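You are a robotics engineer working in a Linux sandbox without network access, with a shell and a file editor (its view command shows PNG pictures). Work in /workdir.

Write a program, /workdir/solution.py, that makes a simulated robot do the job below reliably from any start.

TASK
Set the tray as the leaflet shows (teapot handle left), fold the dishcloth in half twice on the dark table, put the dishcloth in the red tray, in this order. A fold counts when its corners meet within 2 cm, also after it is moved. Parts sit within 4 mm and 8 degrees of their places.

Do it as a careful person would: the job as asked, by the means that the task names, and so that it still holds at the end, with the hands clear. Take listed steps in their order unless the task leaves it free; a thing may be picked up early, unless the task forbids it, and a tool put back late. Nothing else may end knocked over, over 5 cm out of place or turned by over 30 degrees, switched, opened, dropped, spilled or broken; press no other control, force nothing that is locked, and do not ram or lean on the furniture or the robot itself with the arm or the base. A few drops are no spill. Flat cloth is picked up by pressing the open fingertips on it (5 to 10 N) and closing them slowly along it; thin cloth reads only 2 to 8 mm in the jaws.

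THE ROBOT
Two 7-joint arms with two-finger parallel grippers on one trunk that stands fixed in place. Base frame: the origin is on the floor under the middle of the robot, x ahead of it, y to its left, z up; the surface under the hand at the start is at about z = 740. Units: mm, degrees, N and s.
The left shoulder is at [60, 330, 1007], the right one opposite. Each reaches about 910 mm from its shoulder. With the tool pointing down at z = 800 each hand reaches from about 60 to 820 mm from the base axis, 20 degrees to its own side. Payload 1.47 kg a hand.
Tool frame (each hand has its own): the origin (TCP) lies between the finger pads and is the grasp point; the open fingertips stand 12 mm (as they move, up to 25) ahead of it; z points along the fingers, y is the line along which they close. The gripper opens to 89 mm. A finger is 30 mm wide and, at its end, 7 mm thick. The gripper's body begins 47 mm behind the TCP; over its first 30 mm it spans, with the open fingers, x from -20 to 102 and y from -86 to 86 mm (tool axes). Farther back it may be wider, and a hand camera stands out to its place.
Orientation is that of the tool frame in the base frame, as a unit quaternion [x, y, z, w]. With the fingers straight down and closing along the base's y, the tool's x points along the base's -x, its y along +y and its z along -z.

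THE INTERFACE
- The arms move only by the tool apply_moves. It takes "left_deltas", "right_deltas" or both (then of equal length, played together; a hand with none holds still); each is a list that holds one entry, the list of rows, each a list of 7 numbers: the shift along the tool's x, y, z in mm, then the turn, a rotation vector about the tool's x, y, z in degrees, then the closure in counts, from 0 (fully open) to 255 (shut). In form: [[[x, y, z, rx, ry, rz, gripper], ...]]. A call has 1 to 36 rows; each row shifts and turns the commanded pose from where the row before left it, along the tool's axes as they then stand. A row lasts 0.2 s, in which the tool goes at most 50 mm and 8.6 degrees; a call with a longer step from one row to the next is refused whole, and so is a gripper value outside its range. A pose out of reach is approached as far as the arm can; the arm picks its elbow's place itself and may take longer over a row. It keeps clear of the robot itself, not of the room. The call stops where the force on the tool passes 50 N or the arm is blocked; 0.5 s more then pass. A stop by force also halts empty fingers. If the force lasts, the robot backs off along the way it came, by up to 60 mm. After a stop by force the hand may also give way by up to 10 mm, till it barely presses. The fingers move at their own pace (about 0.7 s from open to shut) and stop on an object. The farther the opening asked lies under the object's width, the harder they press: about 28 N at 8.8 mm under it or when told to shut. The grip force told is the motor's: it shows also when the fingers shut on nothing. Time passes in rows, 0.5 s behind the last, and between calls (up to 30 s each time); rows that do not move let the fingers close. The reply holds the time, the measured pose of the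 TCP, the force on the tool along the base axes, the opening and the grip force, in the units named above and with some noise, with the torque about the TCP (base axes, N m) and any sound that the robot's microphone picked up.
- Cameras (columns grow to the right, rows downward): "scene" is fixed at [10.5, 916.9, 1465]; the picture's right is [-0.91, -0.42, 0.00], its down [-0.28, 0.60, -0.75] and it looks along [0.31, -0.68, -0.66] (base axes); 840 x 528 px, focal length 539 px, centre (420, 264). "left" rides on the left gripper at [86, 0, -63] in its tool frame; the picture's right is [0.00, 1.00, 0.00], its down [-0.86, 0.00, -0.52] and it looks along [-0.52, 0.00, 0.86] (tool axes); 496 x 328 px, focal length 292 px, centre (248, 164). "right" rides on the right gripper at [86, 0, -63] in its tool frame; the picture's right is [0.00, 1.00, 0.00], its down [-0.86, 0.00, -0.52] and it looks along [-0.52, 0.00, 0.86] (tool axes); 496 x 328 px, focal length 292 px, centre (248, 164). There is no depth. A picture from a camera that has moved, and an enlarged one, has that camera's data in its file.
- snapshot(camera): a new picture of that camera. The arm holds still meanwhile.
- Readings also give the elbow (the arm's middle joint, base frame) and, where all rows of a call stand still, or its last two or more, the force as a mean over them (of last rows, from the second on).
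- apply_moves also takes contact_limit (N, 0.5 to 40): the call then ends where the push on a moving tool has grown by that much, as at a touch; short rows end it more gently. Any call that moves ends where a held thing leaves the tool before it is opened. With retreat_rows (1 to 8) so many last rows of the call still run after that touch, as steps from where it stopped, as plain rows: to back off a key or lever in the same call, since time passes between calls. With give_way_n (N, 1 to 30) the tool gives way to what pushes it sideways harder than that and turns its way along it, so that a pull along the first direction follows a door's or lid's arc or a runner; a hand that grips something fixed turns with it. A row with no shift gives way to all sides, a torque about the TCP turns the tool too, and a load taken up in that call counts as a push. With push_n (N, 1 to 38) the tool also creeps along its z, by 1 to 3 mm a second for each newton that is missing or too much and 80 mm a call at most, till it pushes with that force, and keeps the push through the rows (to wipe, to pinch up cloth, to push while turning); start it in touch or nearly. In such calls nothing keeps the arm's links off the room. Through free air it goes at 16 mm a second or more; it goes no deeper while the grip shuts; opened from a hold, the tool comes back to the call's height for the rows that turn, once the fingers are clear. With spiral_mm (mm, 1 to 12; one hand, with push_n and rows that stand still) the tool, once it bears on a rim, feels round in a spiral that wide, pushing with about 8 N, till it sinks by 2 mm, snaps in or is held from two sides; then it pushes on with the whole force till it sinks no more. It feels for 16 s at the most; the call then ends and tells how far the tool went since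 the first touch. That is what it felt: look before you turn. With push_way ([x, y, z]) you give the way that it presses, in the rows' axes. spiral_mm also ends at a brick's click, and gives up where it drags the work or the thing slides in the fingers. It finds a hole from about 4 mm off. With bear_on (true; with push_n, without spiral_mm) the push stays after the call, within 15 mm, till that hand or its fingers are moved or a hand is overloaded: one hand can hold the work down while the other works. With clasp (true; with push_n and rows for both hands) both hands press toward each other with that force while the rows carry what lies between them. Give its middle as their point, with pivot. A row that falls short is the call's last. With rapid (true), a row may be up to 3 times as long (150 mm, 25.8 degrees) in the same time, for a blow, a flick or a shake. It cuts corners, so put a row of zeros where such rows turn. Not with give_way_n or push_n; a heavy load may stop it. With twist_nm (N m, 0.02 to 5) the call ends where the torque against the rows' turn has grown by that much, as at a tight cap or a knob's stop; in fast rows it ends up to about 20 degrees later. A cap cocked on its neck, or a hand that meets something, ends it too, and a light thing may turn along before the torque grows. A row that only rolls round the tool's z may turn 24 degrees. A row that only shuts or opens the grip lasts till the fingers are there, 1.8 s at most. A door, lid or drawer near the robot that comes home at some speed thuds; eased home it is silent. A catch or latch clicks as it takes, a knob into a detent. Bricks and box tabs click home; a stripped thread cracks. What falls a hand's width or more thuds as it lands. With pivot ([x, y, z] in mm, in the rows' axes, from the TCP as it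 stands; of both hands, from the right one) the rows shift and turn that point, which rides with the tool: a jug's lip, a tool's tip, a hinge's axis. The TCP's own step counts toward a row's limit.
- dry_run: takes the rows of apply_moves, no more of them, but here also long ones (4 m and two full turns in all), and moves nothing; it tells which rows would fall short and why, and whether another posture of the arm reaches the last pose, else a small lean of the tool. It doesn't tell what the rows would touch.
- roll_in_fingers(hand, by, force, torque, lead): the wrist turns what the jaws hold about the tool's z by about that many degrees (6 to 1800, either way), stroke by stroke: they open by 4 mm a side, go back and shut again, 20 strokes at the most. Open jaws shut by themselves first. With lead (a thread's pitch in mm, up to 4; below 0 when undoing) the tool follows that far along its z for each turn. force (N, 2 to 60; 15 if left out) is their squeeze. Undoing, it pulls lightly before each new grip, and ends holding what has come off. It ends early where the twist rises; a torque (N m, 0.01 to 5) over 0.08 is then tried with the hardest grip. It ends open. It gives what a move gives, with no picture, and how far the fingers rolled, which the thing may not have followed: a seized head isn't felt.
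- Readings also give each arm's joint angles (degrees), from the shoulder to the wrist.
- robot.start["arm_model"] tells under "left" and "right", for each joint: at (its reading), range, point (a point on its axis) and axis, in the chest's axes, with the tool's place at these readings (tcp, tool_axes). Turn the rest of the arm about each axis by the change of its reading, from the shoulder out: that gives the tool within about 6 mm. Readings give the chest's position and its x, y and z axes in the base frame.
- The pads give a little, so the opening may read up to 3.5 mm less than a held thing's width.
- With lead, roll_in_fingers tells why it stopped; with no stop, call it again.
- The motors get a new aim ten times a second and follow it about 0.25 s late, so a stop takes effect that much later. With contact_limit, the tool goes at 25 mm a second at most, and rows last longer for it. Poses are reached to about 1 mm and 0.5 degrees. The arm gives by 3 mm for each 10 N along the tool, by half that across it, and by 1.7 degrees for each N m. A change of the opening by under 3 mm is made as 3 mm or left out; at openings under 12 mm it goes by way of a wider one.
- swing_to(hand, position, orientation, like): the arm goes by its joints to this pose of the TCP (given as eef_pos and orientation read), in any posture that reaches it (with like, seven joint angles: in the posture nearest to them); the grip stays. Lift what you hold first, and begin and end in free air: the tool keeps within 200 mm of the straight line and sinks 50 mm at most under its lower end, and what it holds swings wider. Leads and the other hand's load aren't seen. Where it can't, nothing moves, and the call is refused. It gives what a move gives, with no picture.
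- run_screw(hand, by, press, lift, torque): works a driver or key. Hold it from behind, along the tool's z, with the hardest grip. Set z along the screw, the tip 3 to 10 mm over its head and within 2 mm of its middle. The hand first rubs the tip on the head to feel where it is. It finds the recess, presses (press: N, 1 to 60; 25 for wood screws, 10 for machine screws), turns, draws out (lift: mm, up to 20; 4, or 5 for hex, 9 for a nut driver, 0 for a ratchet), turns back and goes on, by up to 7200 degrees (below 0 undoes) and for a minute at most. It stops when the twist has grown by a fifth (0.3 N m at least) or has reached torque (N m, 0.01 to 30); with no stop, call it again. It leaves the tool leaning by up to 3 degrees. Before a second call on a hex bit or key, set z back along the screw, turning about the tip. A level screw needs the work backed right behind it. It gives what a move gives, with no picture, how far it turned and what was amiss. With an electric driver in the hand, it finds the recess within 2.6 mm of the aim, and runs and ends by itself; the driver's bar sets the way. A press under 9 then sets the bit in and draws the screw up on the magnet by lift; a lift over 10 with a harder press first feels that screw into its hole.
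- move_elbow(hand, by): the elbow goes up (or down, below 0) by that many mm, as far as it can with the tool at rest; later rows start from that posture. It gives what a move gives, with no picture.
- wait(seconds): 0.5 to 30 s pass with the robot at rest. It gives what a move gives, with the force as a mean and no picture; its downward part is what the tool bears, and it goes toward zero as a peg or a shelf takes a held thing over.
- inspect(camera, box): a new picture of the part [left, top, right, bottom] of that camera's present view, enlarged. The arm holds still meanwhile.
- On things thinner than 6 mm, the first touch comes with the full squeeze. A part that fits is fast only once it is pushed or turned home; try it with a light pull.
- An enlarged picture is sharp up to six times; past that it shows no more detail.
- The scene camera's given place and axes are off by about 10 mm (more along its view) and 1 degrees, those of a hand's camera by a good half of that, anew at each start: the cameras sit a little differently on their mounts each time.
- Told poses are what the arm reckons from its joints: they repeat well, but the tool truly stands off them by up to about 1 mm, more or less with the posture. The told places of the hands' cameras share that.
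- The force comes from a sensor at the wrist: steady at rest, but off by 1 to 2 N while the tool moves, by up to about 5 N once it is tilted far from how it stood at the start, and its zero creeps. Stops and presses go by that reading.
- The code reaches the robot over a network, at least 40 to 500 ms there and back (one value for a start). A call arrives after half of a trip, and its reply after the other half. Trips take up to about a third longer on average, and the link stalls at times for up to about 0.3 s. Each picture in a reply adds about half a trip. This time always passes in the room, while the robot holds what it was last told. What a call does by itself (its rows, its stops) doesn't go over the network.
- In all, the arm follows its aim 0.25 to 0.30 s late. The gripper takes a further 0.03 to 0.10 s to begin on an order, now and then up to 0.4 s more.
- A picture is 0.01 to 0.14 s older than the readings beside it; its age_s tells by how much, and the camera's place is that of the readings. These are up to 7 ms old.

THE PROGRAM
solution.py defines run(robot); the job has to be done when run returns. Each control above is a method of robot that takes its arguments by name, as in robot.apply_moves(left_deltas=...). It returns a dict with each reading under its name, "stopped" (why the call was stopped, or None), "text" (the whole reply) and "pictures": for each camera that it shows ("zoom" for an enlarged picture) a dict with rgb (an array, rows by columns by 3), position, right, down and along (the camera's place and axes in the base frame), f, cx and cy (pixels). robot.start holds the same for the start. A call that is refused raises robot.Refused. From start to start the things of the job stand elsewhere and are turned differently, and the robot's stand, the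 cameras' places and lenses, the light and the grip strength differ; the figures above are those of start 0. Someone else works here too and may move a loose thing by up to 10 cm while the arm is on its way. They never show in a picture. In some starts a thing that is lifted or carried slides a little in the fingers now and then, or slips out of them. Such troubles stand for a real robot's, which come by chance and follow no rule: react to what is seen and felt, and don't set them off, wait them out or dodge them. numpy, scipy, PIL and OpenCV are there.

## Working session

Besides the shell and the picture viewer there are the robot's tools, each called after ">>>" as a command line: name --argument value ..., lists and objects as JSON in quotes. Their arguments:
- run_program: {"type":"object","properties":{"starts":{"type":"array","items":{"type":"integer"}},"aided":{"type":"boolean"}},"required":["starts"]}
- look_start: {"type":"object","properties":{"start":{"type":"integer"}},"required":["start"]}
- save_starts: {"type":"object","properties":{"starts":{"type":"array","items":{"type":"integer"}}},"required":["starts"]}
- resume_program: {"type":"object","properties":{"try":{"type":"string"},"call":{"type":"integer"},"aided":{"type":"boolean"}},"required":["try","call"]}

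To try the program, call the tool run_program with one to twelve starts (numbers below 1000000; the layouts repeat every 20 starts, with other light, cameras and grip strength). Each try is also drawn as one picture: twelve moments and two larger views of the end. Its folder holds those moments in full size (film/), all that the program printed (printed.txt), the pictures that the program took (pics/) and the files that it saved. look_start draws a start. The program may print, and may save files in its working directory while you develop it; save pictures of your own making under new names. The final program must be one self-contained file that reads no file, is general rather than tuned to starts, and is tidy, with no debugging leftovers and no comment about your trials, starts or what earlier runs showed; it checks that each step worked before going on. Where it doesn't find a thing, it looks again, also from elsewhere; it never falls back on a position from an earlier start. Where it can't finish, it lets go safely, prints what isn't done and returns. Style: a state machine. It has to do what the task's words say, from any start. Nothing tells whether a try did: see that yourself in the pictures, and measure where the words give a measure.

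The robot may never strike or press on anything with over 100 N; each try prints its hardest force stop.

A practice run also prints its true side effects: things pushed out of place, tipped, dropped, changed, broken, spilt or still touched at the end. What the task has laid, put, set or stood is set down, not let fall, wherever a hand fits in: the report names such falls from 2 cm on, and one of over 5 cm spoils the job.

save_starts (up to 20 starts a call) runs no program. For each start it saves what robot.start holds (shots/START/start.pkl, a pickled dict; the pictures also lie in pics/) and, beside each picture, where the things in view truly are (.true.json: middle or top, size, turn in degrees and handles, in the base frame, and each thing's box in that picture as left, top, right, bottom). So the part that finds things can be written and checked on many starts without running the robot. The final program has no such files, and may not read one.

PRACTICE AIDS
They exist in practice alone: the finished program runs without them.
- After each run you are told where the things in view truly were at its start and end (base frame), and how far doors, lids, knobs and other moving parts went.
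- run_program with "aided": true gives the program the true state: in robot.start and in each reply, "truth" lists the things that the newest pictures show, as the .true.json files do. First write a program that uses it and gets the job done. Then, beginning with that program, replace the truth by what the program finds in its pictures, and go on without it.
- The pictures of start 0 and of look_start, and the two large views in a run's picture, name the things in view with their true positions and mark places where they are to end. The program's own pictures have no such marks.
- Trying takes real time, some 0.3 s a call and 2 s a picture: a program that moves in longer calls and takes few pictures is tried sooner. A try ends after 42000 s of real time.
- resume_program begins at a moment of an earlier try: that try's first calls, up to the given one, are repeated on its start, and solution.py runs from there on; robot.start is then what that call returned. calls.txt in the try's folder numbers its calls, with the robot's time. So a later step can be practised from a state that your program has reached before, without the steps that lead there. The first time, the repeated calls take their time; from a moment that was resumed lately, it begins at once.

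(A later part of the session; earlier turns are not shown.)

View /workdir/dev/a.png

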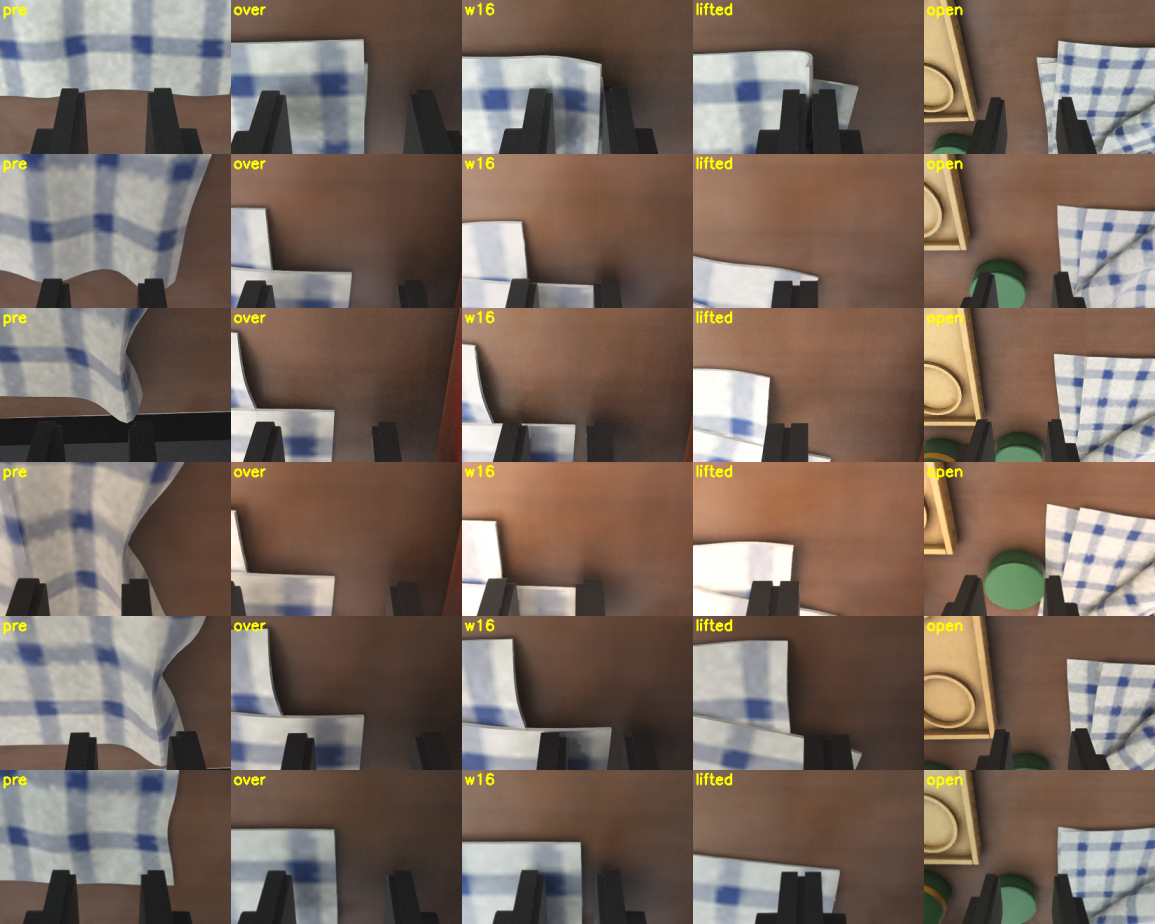

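```bash
cd /workdir; ls; ls dev src; wc -l src/*.py dev/*.py; cat dev/mk.sh dev/mkr.sh dev/sum.sh
```

```text
dev
pics
runs
shots
solution.py
src
start0
dev:
a.png
b.png
cal9.pkl
cl.py
devtools.py
e1.py
e10.py
e11.py
e12.py
e2.py
e3.py
e4.py
e5.py
e6.py
e7.py
e8.py
e9.py
f1.py
f10.py
f11.py
f12.py
f13.py
f14.py
f2.py
f2p.py
f3.py
f4.py
f5.py
f6.py
f7.py
f8.py
f9.py
fc.py
g1.py
g2.py
g3.py
keys.py
lib0.py
m0.png
m1.png
m2.png
m3.png
meta.py
mk.sh
mkr.sh
mont.py
pars.py
pp.py
r1.py
r2.py
sum.sh
t1.py
t2.py
t3.py
tmp
vis0.py
zz.py

src:
a_core.py
b_things.py
d_cloth.py
   332 src/a_core.py
   138 src/b_things.py
   138 src/d_cloth.py
    49 dev/cl.py
    25 dev/devtools.py
    16 dev/e1.py
    21 dev/e10.py
    24 dev/e11.py
    39 dev/e12.py
    26 dev/e2.py
    51 dev/e3.py
    26 dev/e4.py
    59 dev/e5.py
    35 dev/e6.py
    34 dev/e7.py
    16 dev/e8.py
    37 dev/e9.py
    60 dev/f1.py
    17 dev/f10.py
    19 dev/f11.py
    15 dev/f12.py
    15 dev/f13.py
    18 dev/f14.py
    42 dev/f2.py
    24 dev/f2p.py
     7 dev/f3.py
    18 dev/f4.py
    58 dev/f5.py
    69 dev/f6.py
    69 dev/f7.py
    18 dev/f8.py
    35 dev/f9.py
   106 dev/fc.py
     4 dev/g1.py
    66 dev/g2.py
    45 dev/g3.py
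     3 dev/keys.py
    98 dev/lib0.py
    11 dev/meta.py
    12 dev/mont.py
     1 dev/pars.py
    12 dev/pp.py
    21 dev/r1.py
    16 dev/r2.py
    15 dev/t1.py
     9 dev/t2.py
    19 dev/t3.py
    17 dev/vis0.py
     4 dev/zz.py
  2009 total
cd /workdir; cat src/a_core.py src/b_things.py src/d_cloth.py dev/devtools.py dev/keys.py dev/fc.py dev/${1:-f5}.py dev/pars.py dev/f3.py > solution.py; python3 -c "import solution"
cd /workdir; cat src/a_core.py src/b_things.py src/d_cloth.py dev/devtools.py dev/keys.py dev/fc.py dev/$1.py > solution.py; python3 -c "import solution"
r=$1; shift; for s in $@; do echo -n "$s: "; grep -vE "^cal|sheet" runs/${r}_start$s/log.txt | cut -c1-120 | sed 's/\[\[/[/g; s/\]\]/]/g; s/, /,/g; s/\],\[/|/g; s/ pinch//' | tr '\n' ';'; echo; done
```

```bash
cd /workdir; cat src/a_core.py
```

```text
"""Sets the tea tray, folds the dishcloth twice and lays it in the red tray.

Lengths are in mm and angles in degrees, in the robot's base frame.
"""
from dataclasses import dataclass, replace
from typing import NamedTuple

import cv2
import numpy as np
from scipy.ndimage import gaussian_filter1d, map_coordinates
from scipy.optimize import least_squares
from scipy.sparse.csgraph import connected_components
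from scipy.spatial.transform import Rotation

TABLE = 740.0
X, Y, Z = np.eye(3)


class Trouble(Exception):
    """A step did not go as it should."""


# ---------------------------------------------------------------- geometry

def way(angle):
    """The level unit vector at this angle from the base's x axis."""
    a = np.radians(angle)
    return np.stack([np.cos(a), np.sin(a), 0 * a], -1)


def heading(v):
    return float(np.degrees(np.arctan2(v[1], v[0])))


def wrap(angle):
    return (angle + 180) % 360 - 180


def at(p, z):
    return np.array([p[0], p[1], z], float)


def apart(p, q):
    """The level distance between two points."""
    return float(np.hypot(p[0] - q[0], p[1] - q[1]))


def turned(points, angle):
    return Rotation.from_euler('z', angle, degrees=True).apply(points)


@dataclass(frozen=True)
class Pose:
    """A pose of the tool. With all angles zero it points down, its camera toward the robot."""
    p: np.ndarray
    yaw: float
    pitch: float = 0.0
    roll: float = 0.0

    DOWN = np.diag([-1.0, 1.0, -1.0])

    @classmethod
    def read(cls, position, quaternion):
        turn = Rotation.from_matrix(Rotation.from_quat(quaternion).as_matrix() @ cls.DOWN)
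        return cls(np.array(position, float), *turn.as_euler('ZYX', degrees=True))

    @property
    def axes(self):
        return Rotation.from_euler('ZYX', [self.yaw, self.pitch, self.roll], degrees=True).as_matrix() @ self.DOWN

    def shifted(self, by):
        return replace(self, p=self.p + by)

    def raised_to(self, z):
        return replace(self, p=at(self.p, z))

    def to_base(self, points):
        return np.asarray(points) @ self.axes.T + self.p


# ---------------------------------------------------------------- the hand

CAMERA_PLACE = np.array([86.0, 0.0, -63.0])
CAMERA_AIM = np.array([-0.385, 0.0, 0.923])     # toward the middle of what the fingers leave in sight
OPEN = 89.0


def fingertip(width):
    """How far the fingertips stand ahead of the TCP at this opening."""
    return float(np.interp(width, [0, 8, 19, 37, 54, 72, 89], [24.8, 25.5, 25.7, 24.8, 22.7, 18.7, 12.7]))


def tips_at(point, width, yaw, pitch=0.0, roll=0.0):
    """The pose that brings the middle of the fingertips to this point."""
    pose = Pose(np.asarray(point, float), yaw, pitch, roll)
    return pose.shifted(-pose.axes[:, 2] * fingertip(width))


def camera_at(target, distance, yaw, pitch, roll=0.0):
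    """The pose from which the hand camera looks at the target."""
    pose = Pose(np.asarray(target, float), yaw, pitch, roll)
    return pose.shifted(-pose.axes @ (CAMERA_PLACE + CAMERA_AIM * distance))


def finger_points(width):
    """Points on the outside of the finger on the tool's +y side."""
    return np.array([(x, width / 2 + y, fingertip(width) - back)
                     for back, thick in ((0, 8), (18, 17), (38, 30), (55, 40))
                     for x in (-15, 0, 15) for y in (0, thick)], float)


def hand_points(width):
    """Points on the outside of fingers, gripper body, camera and wrist, in the tool frame."""
    finger = finger_points(width)
    body = [(x, y, z) for z in (-47, -90) for x in np.linspace(-30, 102, 5) for y in np.linspace(-86, 86, 7)
            if abs(y) < 60 or x < 40]
    wrist = [65 * way(a) + z * Z for a in range(0, 360, 45) for z in (-130, -190, -250)]
    return np.vstack([finger, finger * [1, -1, 1], body, wrist])


class Step(NamedTuple):
    """One leg of a move: the pose and the opening to reach (None keeps them), in so many rows at least."""
    pose: Pose = None
    width: float = None
    rows: int = 1


class Arm:
    """One arm: its readings, its reach and the correction of its camera's mount."""

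    def __init__(self, rig, name, shoulder, rest, rest_joints):
        self.rig, self.name = rig, name
        self.shoulder, self.rest, self.rest_joints = np.array(shoulder, float), rest, rest_joints
        self.asked = OPEN
        self.mount = np.zeros(6)

    def reading(self, key):
        return self.rig.reply[f'{self.name}_{key}']

    @property
    def pose(self):
        return Pose.read(self.reading('eef_pos'), self.reading('orientation'))

    @property
    def width(self):
        return self.reading('gripper_width')

    def polar(self, pose):
        """Bearing and distance of the wrist from the shoulder, and the hand's turn against the bearing."""
        wrist = pose.p - 247 * pose.axes[:, 2] - self.shoulder
        return heading(wrist), float(np.hypot(*wrist[:2])), (pose.yaw - heading(wrist)) % 360

    def reaches(self, pose):
        _, radius, turn = self.polar(pose)
        rise = pose.p[2] - 247 * pose.axes[2, 2] - self.shoulder[2]
        return radius > 170 and 232 < np.hypot(radius, rise) < 685 and 30 <= turn <= 330

    def between(self, start, end, share):
        """The pose part way along a straight move; the wrist never turns through its stop."""
        (a, _, turn_a), (b, _, turn_b) = self.polar(start), self.polar(end)
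        return Pose(start.p + (end.p - start.p) * share, start.yaw + (b + turn_b - a - turn_a) * share,
                    start.pitch + (end.pitch - start.pitch) * share, start.roll + (end.roll - start.roll) * share)

    def route(self, start, end, legs=6):
        """Poses from start to end that keep the wrist away from the shoulder's axis."""
        poses = [self.between(start, end, k / legs) for k in range(1, legs)]
        least = min(245, self.polar(start)[1], self.polar(end)[1])
        return [q.shifted(way(self.polar(q)[0]) * max(0, least - self.polar(q)[1])) for q in poses] + [end]

    def move(self, *steps, **options):
        return self.rig.move({self: steps}, **options)

    def settle(self, pose):
        """Takes out what is left of the error at the end of a move."""
        for _ in range(2):
            if np.linalg.norm(self.pose.p - pose.p) > 0.5:
                self.move(pose, hold=1)

    def vantage(self, target, distance, yaw):
        """The pose in reach from which the camera looks most squarely down on the target."""
        leans = sorted(((p, r) for p in range(-24, 25, 8) for r in range(-32, 33, 8)), key=lambda v: np.hypot(*v))
        for turn in (0, 30, -30, 60, -60):
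            for pitch, roll in leans:
                pose = camera_at(target, distance, yaw + turn, 23 + pitch, roll)
                if self.reaches(pose):
                    return pose
        return None

    def go_to_rest(self):
        """Swings the empty hand, from free air, into the rest posture."""
        robot = self.rig.robot
        try:
            self.rig.reply = robot.swing_to(hand=self.name, position=self.rest.p.tolist(), like=self.rest_joints,
                                            orientation=Rotation.from_matrix(self.rest.axes).as_quat().tolist())
        except robot.Refused:
            self.move(*self.route(self.pose, self.rest))

    def look(self):
        reply = self.rig.robot.snapshot(camera=self.name)
        return View(reply['pictures'][self.name], self)


class Rig:
    """Both arms, and the moves that they make."""

    def __init__(self, robot):
        self.robot, self.reply = robot, robot.start
        self.left = Arm(self, 'left', (60, 330, 1007), Pose(np.array([420.0, 420, 1020]), 180),
                        [-14, -21, 0, 129, 0, 72, -14])
        self.right = Arm(self, 'right', (60, -330, 1007), Pose(np.array([400.0, -520, 1020]), 150),
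                         [-29, -17, 0, 126, 0, 71, 1])

    def move(self, paths, pace=45.0, hold=0, **options):
        """Runs the arms' steps side by side, pace mm a row. Returns why the move stopped, if it did."""
        paths = {arm: [s if isinstance(s, Step) else Step(s) for s in steps] for arm, steps in paths.items()}
        poses = {arm: arm.pose for arm in paths}
        rows = {arm: [] for arm in paths}
        for steps in zip(*paths.values()):
            count = max(self._rows_needed(arm, poses[arm], step, pace) for arm, step in zip(paths, steps))
            for arm, step in zip(paths, steps):
                rows[arm] += self._rows(arm, poses[arm], step, count)
                poses[arm] = step.pose or poses[arm]
                arm.asked = arm.asked if step.width is None else step.width
        for arm in paths:
            rows[arm] += self._rows(arm, poses[arm], Step(), hold)
        for first in range(0, len(rows[arm]), 36):
            self.reply = self.robot.apply_moves(
                **{f'{arm.name}_deltas': [rows[arm][first:first + 36]] for arm in paths}, **options)
            if self.reply['stopped']:
                return self.reply['stopped']
        if 'push_n' not in options and any(np.linalg.norm(arm.pose.p - poses[arm].p) > 12 for arm in paths):
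            return 'the move fell short'
        return None

    @staticmethod
    def _rows_needed(arm, start, step, pace):
        end = arm.between(start, step.pose or start, 1)
        turn = np.hypot(end.yaw - start.yaw, abs(end.pitch - start.pitch) + abs(end.roll - start.roll))
        return int(max(step.rows, np.ceil(np.linalg.norm(end.p - start.p) / pace), np.ceil(turn / 8)))

    @staticmethod
    def _rows(arm, start, step, count):
        rows, last = [], start
        for k in range(1, count + 1):
            pose = arm.between(start, step.pose or start, k / count)
            width = arm.asked if step.width is None else arm.asked + (step.width - arm.asked) * k / count
            turn = Rotation.from_matrix(last.axes.T @ pose.axes).as_rotvec(degrees=True)
            closure = float(np.clip((OPEN - width) * 255 / OPEN, 0, 255))
            rows.append([*((pose.p - last.p) @ last.axes).tolist(), *turn.tolist(), closure])
            last = pose
        return rows


# ---------------------------------------------------------------- pictures

class View:
    """A picture of a hand camera, with the means to measure in it."""

    def __init__(self, picture, arm):
        self.arm, self.pose, self.width = arm, arm.pose, arm.width
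        self.rgb = np.asarray(picture['rgb'], np.float32)
        self.told_place = np.array(picture['position'], float)
        self.told_axes = np.array([picture['right'], picture['down'], picture['along']], float)
        self.f, self.centre = picture['f'], np.array([picture['cx'] - 0.5, picture['cy'] - 0.5])
        self.clear = np.ones(self.rgb.shape[:2], np.uint8)
        for side in (1, -1):
            finger = self.project(self.pose.to_base(finger_points(self.width) * [1, side, 1]))
            cv2.fillConvexPoly(self.clear, cv2.convexHull(finger.astype(np.int32)), 0)
        self.clear = cv2.erode(self.clear, np.ones((9, 9), np.uint8))

    def camera(self, mount=None):
        mount = self.arm.mount if mount is None else mount
        return (self.told_place + mount[:3] @ self.told_axes,
                Rotation.from_rotvec(mount[3:], degrees=True).as_matrix().T @ self.told_axes)

    def project(self, points):
        place, axes = self.camera()
        q = (np.asarray(points) - place) @ axes.T
        return q[..., :2] / np.maximum(q[..., 2:], 1) * self.f + self.centre

    def onto(self, pixels, z, mount=None):
        """Where the rays of these pixels meet the level z."""
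        place, axes = self.camera(mount)
        rays = (np.asarray(pixels) - self.centre) / self.f @ axes[:2] + axes[2]
        return place + rays * ((z - place[2]) / rays[..., 2])[..., None]

    def colours(self, points):
        """The colours seen at a grid of points, and which of the points are in sight."""
        pixels = self.project(points).astype(np.float32)
        return (cv2.remap(self.rgb, pixels, None, cv2.INTER_LINEAR, borderMode=cv2.BORDER_REPLICATE),
                cv2.remap(self.clear, pixels, None, cv2.INTER_NEAREST) > 0)


class Plan:
    """A view redrawn from above, true to scale at the level of its centre. Rows run along x, columns along y."""

    def __init__(self, view, centre, half, scale=1.0):
        self.origin, self.scale = np.asarray(centre, float) - [half, half, 0], scale
        count = int(2 * half / scale) + 1
        self.rgb, self.seen = view.colours(self.place(np.indices((count, count)).transpose(1, 2, 0)))

    def place(self, cells):
        return self.origin + np.asarray(cells) @ np.eye(2, 3) * self.scale

    def cell(self, points):
        return np.rint((np.asarray(points) - self.origin)[..., :2] / self.scale).astype(int)

    def blur(self, image, size):
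        return cv2.GaussianBlur(np.asarray(image, np.float32), (0, 0), size / self.scale)

    def disc(self, radius):
        size = 2 * int(radius / self.scale) + 1
        return cv2.getStructuringElement(cv2.MORPH_ELLIPSE, (size, size))

    def peaks(self, image, least, spacing):
        """The cells where the image has a peak higher than least."""
        return np.argwhere((image >= cv2.dilate(image, self.disc(spacing))) & (image > least))


def calibrate(arm, sightings):
    """Fits the camera's mount so that all views agree. A sighting is (view, ids, pixels, heights) of some marks."""
    ids = np.concatenate([s[1] for s in sightings])
    count = np.maximum(np.bincount(ids), 1)

    def misfit(mount):
        spots = np.vstack([view.onto(pixels, z, mount) for view, _, pixels, z in sightings])
        return np.concatenate([spots[:, k] - (np.bincount(ids, spots[:, k]) / count)[ids] for k in (0, 1)]
                              + [mount[:3] * 0.04, mount[3:] * 0.35])

    fit = least_squares(misfit, arm.mount, loss='soft_l1', f_scale=0.4)
    arm.mount = fit.x
    return float(np.median(np.abs(fit.fun)))
```

```bash
cd /workdir; cat src/b_things.py src/d_cloth.py
```

```text
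# ---------------------------------------------------------------- the tea things

@dataclass(frozen=True)
class Kind:
    """The shape of a round part. Heights count from its foot."""
    name: str
    width: float        # across the place where it is gripped
    grip: float         # height of the fingertips in that grip
    rim: tuple          # radius and height of the circle that the cameras measure
    hull: tuple         # upright cylinders (x, y, radius, top) that enclose it

    @property
    def top(self):
        return max(c[3] for c in self.hull)


TEAPOT = Kind('teapot', 68.6, 56.5, (34.3, 64), (
    (0, 0, 46, 44), (0, 0, 40, 52), (0, 0, 34.3, 64),
    (55, 0, 10, 51), (70, 0, 11, 57), (85, 0, 13, 64), (0, -50, 9, 50), (0, -63, 8, 61)))
STRAINER = Kind('strainer', 59, 30, (29.5, 36), ((0, 0, 29.5, 36),))
TEAPOT_LID = Kind('teapot lid', 18, 17, (29.5, 9.5), ((0, 0, 29.5, 12), (0, 0, 9, 32)))
CADDY = Kind('caddy', 50.5, 33, (21.6, 70), ((0, 0, 25.5, 70),))
CADDY_LID = Kind('caddy lid', 52, 5, (25.5, 20), ((0, 0, 26, 20),))
CUP = Kind('cup', 48.5, 32, (24.5, 50), ((0, 0, 24.5, 50),))

TRAY_HALF = np.array([87.0, 135.0])
TRAY_FLOOR, RING_TOP = TABLE + 8, TABLE + 12.4
RINGS = np.array([(34, 20, 34.2), (40, -88.2, 28.7),                    # x, y and radius on the tray
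                  (-52.3, 96, 23.7), (-52.3, 32, 23.7), (-52.3, -32, 23.7), (-52.3, -96, 23.7)])


@dataclass(eq=False)
class Part:
    """A part where it stands; turn is the heading of the teapot's handle."""
    kind: Kind
    foot: np.ndarray
    turn: float = 0.0
    placed: bool = False

    def hull(self):
        hull = np.array(self.kind.hull, float)
        centres = turned(hull[:, :3] * [1, 1, 0], self.turn) + self.foot
        return np.c_[centres[:, :2], hull[:, 2], hull[:, 3] + self.foot[2]]

    def underside(self):
        """Points that bound the part from below while it is carried."""
        return np.array([at(c, self.foot[2]) + c[2] * way(a) for c in self.hull() for a in range(0, 360, 45)])


@dataclass
class Tray:
    centre: np.ndarray
    turn: float = 0.0

    def ring(self, index, z=RING_TOP):
        return at(self.centre + turned(at(RINGS[index], 0), self.turn), z)

    def hull(self):
        spots = [(x, y, 0) for x in np.linspace(-79, 79, 10) for y in np.linspace(-127, 127, 15)]
        return np.array([(x, y, 10, TABLE + 16) for x, y, _ in turned(spots, self.turn) + self.centre])


def clearance(points, hulls):
    """The least gap between the points and the upright cylinders."""
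    beside = np.linalg.norm(points[:, None, :2] - hulls[:, :2], axis=2) - hulls[:, 2]
    return float(np.maximum(beside, points[:, None, 2] - hulls[:, 3]).min())


def opening_for(kind):
    return min(kind.width + 16, 84)


def hand_gap(pose, width, hulls):
    """The room round a hand at this pose; the fingers may come nearer to things than the rest."""
    points = pose.to_base(hand_points(width))
    fingers = 2 * len(finger_points(width))
    return min(clearance(points[:fingers], hulls), clearance(points[fingers:], hulls) / 2,
               (points[fingers:, 2].min() - TABLE) / 2)


def grasp_pose(part, yaw, pitch):
    return tips_at(part.foot + Z * part.kind.grip, part.kind.width, yaw, pitch)


def plan_grasp(arm, part, goal, hulls):
    """Chooses the hand's pitch, and its yaws for taking the part and for setting it down as the goal."""
    def merit(thing, yaw, pitch, width):
        pose = grasp_pose(thing, yaw, pitch)
        if not (arm.reaches(pose) and arm.reaches(pose.shifted(Z * 90))):
            return -1e3
        return min(hand_gap(pose, width, hulls), 14) - abs(arm.polar(pose)[2] - 180) / 100

    if part.kind is TEAPOT:
        offsets = [side + skew for side in (90, 270) for skew in range(-30, 31, 15)]
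        takes, puts = np.add(offsets, part.turn), np.add(offsets, goal.turn)
    else:
        takes = puts = np.arange(0, 360, 10.0)
    best = None
    for pitch in (0, 10, -10, 20, -20, 30):
        take = np.array([merit(part, yaw, pitch, opening_for(part.kind)) for yaw in takes])
        put = np.array([merit(goal, yaw, pitch, part.kind.width + 8) for yaw in puts])
        score = np.minimum.outer(take, put) + np.add.outer(take, put) / 4 - abs(pitch) / 3
        if part.kind is TEAPOT:
            score = np.where(np.eye(len(takes)), score, -1e4)
        i, j = np.unravel_index(score.argmax(), score.shape)
        if best is None or score[i, j] > best[0]:
            best = score[i, j], min(take[i], put[j]), takes[i], puts[j], pitch
        if best[0] > 18 - (abs(pitch) + 10) / 3:
            break
    if best[1] < -3:
        raise Trouble(f'there is no room or reach to move the {part.kind.name}')
    return best[2:]


def travel(arm, goal, hulls, load=None, width=None):
    """Goes up, across and down to the goal, as low as the things on the way allow."""
    start = arm.pose
    points = hand_points(max(arm.width, width or 0))
    if load is not None:
        points = np.vstack([points, (load.underside() - start.p) @ start.axes])
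    for height in np.arange(min(start.p[2], goal.p[2]), TABLE + 340, 15).tolist() + [TABLE + 340]:
        ends = [q.raised_to(max(height, q.p[2])) for q in (start, goal)]
        if all(clearance(q.to_base(points), hulls) > 18 for q in arm.route(*ends, 18)[:-1]):
            break
    stop = arm.move(ends[0], *[Step(q, width) for q in arm.route(*ends)], goal, pace=40, hold=1)
    if stop:
        raise Trouble(f'the way was not free ({stop})')


def look_at(arm, target, distance, yaw, hulls):
    """A picture of the target from above, or None where the arm has no such pose."""
    pose = arm.vantage(target, distance, yaw)
    if pose is None or clearance(pose.to_base(hand_points(OPEN)), hulls) < 20:
        return None
    travel(arm, pose, hulls)
    return arm.look()


# ---------------------------------------------------------------- seeing the cloth

def blueness(plan):
    rgb = plan.blur(plan.rgb, 0.8) + 8
    return np.log(rgb[..., 2] / rgb[..., 0])


def blue_squares(plan):
    """The dark squares of the check pattern: the largest group of blue spots at the pattern's pitch."""
    blue = blueness(plan)
    spots = plan.blur(blue, 2.5) - plan.blur(blue, 7)
    inside = cv2.erode(plan.seen.astype(np.uint8), plan.disc(8), borderValue=0) > 0
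    cells = plan.peaks(np.where(inside & (plan.blur(blue, 2.5) > 0.2), spots, 0), 0.12, 9)
    if len(cells) < 6:
        return np.zeros((0, 3))
    gaps = np.linalg.norm(cells[:, None] - cells, axis=2) * plan.scale
    linked = (abs(gaps - 30) < 6).astype(int)
    linked *= ((linked @ linked * (abs(gaps - 42) < 7)) >= 2).any(1)
    groups = connected_components(linked * linked.T, directed=False)[1]
    cells = cells[groups == np.bincount(groups).argmax()]
    i, j = cells.T
    steps = [(spots[i + a, j + b] - spots[i - a, j - b])
             / (4 * spots[i, j] - 2 * spots[i + a, j + b] - 2 * spots[i - a, j - b]) for a, b in ((1, 0), (0, 1))]
    return plan.place(cells + np.clip(np.transpose(steps), -0.5, 0.5))


class Sheet:
    """The cloth's outline, with the rectangle round it: x and y are that rectangle's axes."""

    def __init__(self, edge, squares, whole):
        self.edge, self.squares, self.whole = edge, squares, whole
        centre, _, angle = cv2.minAreaRect(edge[:, :2].astype(np.float32))
        self.centre, self.turn = at(centre, edge[0, 2]), (angle + 45) % 90 - 45
        self.x, self.y = way(self.turn), way(self.turn + 90)
        self.size = np.array([np.ptp(edge @ self.x), np.ptp(edge @ self.y)])

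    def ends(self, point, axis):
        """Where the line through the point along the axis leaves the cloth, behind and ahead."""
        along, aside = (self.edge - point) @ axis, (self.edge - point) @ np.cross(Z, axis)
        along = along[abs(aside) < abs(aside).min() + 10]
        middle = (along.min() + along.max()) / 2
        return point + axis * np.median(along[along <= middle]), point + axis * np.median(along[along >= middle])

    def middle(self, point, axis):
        return np.mean(self.ends(point, axis), axis=0)


def find_sheet(view, near, z=TABLE + 1.5):
    """The cloth as this view shows it, or None."""
    plan = Plan(view, at(near, z), 330)
    squares = blue_squares(plan)
    if len(squares) < 6:
        return None
    checked = np.zeros(plan.seen.shape, np.uint8)
    cv2.fillConvexPoly(checked, cv2.convexHull(plan.cell(squares)[:, ::-1].astype(np.int32)), 1)
    blue, light = blueness(plan), plan.rgb.mean(2)
    white, bright = np.percentile(blue[checked > 0], 15), np.median(light[checked > 0])
    around = cv2.dilate(checked, plan.disc(70)) & plan.seen
    ground = np.median(blue[(around > 0) & (blue < white - 0.15)])
    mask = around & (blue > white - min((white - ground) / 2, 0.35)) & (light > 0.3 * bright)
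    mask = cv2.morphologyEx(mask, cv2.MORPH_OPEN, plan.disc(3))
    labels = cv2.connectedComponents(mask, connectivity=4)[1]
    mask = (labels == np.bincount(labels[(checked & mask) > 0]).argmax()).astype(np.uint8)
    contour = max(cv2.findContours(mask, cv2.RETR_EXTERNAL, cv2.CHAIN_APPROX_NONE)[0], key=len)[:, 0, ::-1]
    hidden = cv2.dilate(1 - around, plan.disc(3))[tuple(contour.T)] > 0
    return Sheet(plan.place(contour), squares, hidden.mean() < 0.02)


def calibrate_on_cloth(arm, views, sheets):
    """Fits the camera's mount to the pattern's squares, seen in several views of the whole cloth."""
    marks = sheets[0].squares - sheets[0].centre
    sightings = []
    for view, sheet in zip(views, sheets):
        gaps = np.linalg.norm((sheet.squares - sheet.centre)[:, None] - marks, axis=2)
        good = gaps.min(1) < 11
        sightings.append((view, gaps.argmin(1)[good], view.project(sheet.squares[good]), sheet.centre[2]))
    return calibrate(arm, sightings)


# ---------------------------------------------------------------- handling the cloth

class Hold(NamedTuple):
    """Where and how a hand holds the cloth; p is the spot under the fingertips."""
    p: np.ndarray
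    yaw: float
    pitch: float = 0.0

    def pose(self, height, width=0.0, shift=0.0, roll=0.0):
        """The pose with the lowest edge of the fingertips this high over the table."""
        point = at(self.p + shift, TABLE + height + 15 * abs(np.sin(np.radians(self.pitch))))
        return tips_at(point, width, self.yaw, self.pitch, roll)


def pinch(rig, holds, opening, thickness, unload_at=None):
    """Gathers the cloth into a ridge under each hand, shuts on it and lifts it a little.

    Squeezing the ridge while the fingers bear on the table draws in the top layer alone; so with several
    layers they bear only till the opening is unload_at.
    """
    def each(steps):
        return {arm: steps(arm, hold) for arm, hold in holds.items()}

    stop = (rig.move(each(lambda a, h: [Step(h.pose(85, opening), opening), h.pose(40, opening)]), hold=2)
            or rig.move(each(lambda a, h: [h.pose(thickness + 3, opening)]), pace=8, hold=1))
    if stop:
        raise Trouble(f'the fingers did not get down to the cloth ({stop})')
    rig.move(each(lambda a, h: [Step(rows=3)]), push_n=7, bear_on=True)
    last = unload_at or 14
    widths = np.linspace(opening, last, int((opening - last) / 6) + 2)[1:]
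    rig.move(each(lambda a, h: [Step(a.pose.shifted(a.pose.axes[:, 2] * (fingertip(opening) - fingertip(w))), w)
                                for w in widths] + [Step(width=unload_at or 0)]),
             hold=0 if unload_at else 2, push_n=7, bear_on=True)
    if unload_at:
        rig.move(each(lambda a, h: [Step(a.pose.shifted(Z * 5), rows=2)]))
        rig.move(each(lambda a, h: [Step(width=0)]), hold=1)
    rig.move(each(lambda a, h: [h.pose(35)]), pace=15, hold=1)


def lay(rig, holds, toward, length, height, lean=None):
    """Lifts the cloth till it hangs, and draws it out on the table so that the hands end at the holds."""
    run = 1.15 * length + 25
    lean = lean or {}

    def roll(arm, hold):
        return -lean.get(arm, 0) * float(way(hold.yaw + 90) @ toward)

    return (rig.move({arm: [arm.pose.raised_to(hold.pose(length + 15).p[2]), hold.pose(length + 15, 0, -toward * run)]
                      for arm, hold in holds.items()}, pace=25, hold=4)
            or rig.move({arm: [hold.pose(length - 15, 0, -toward * (run - 40)), hold.pose(height, roll=roll(arm, hold))]
                         for arm, hold in holds.items()}, pace=18, hold=1))


def let_go(rig, arms, toward, push=25):
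    """Opens the fingers a little and tips the ridge over as they leave."""
    rig.move({arm: [Step(width=25), Step(rows=2), arm.pose.shifted(toward * push + Z * 12),
                    arm.pose.shifted(toward * (push + 5) + Z * 80)] for arm in arms}, pace=15)
```

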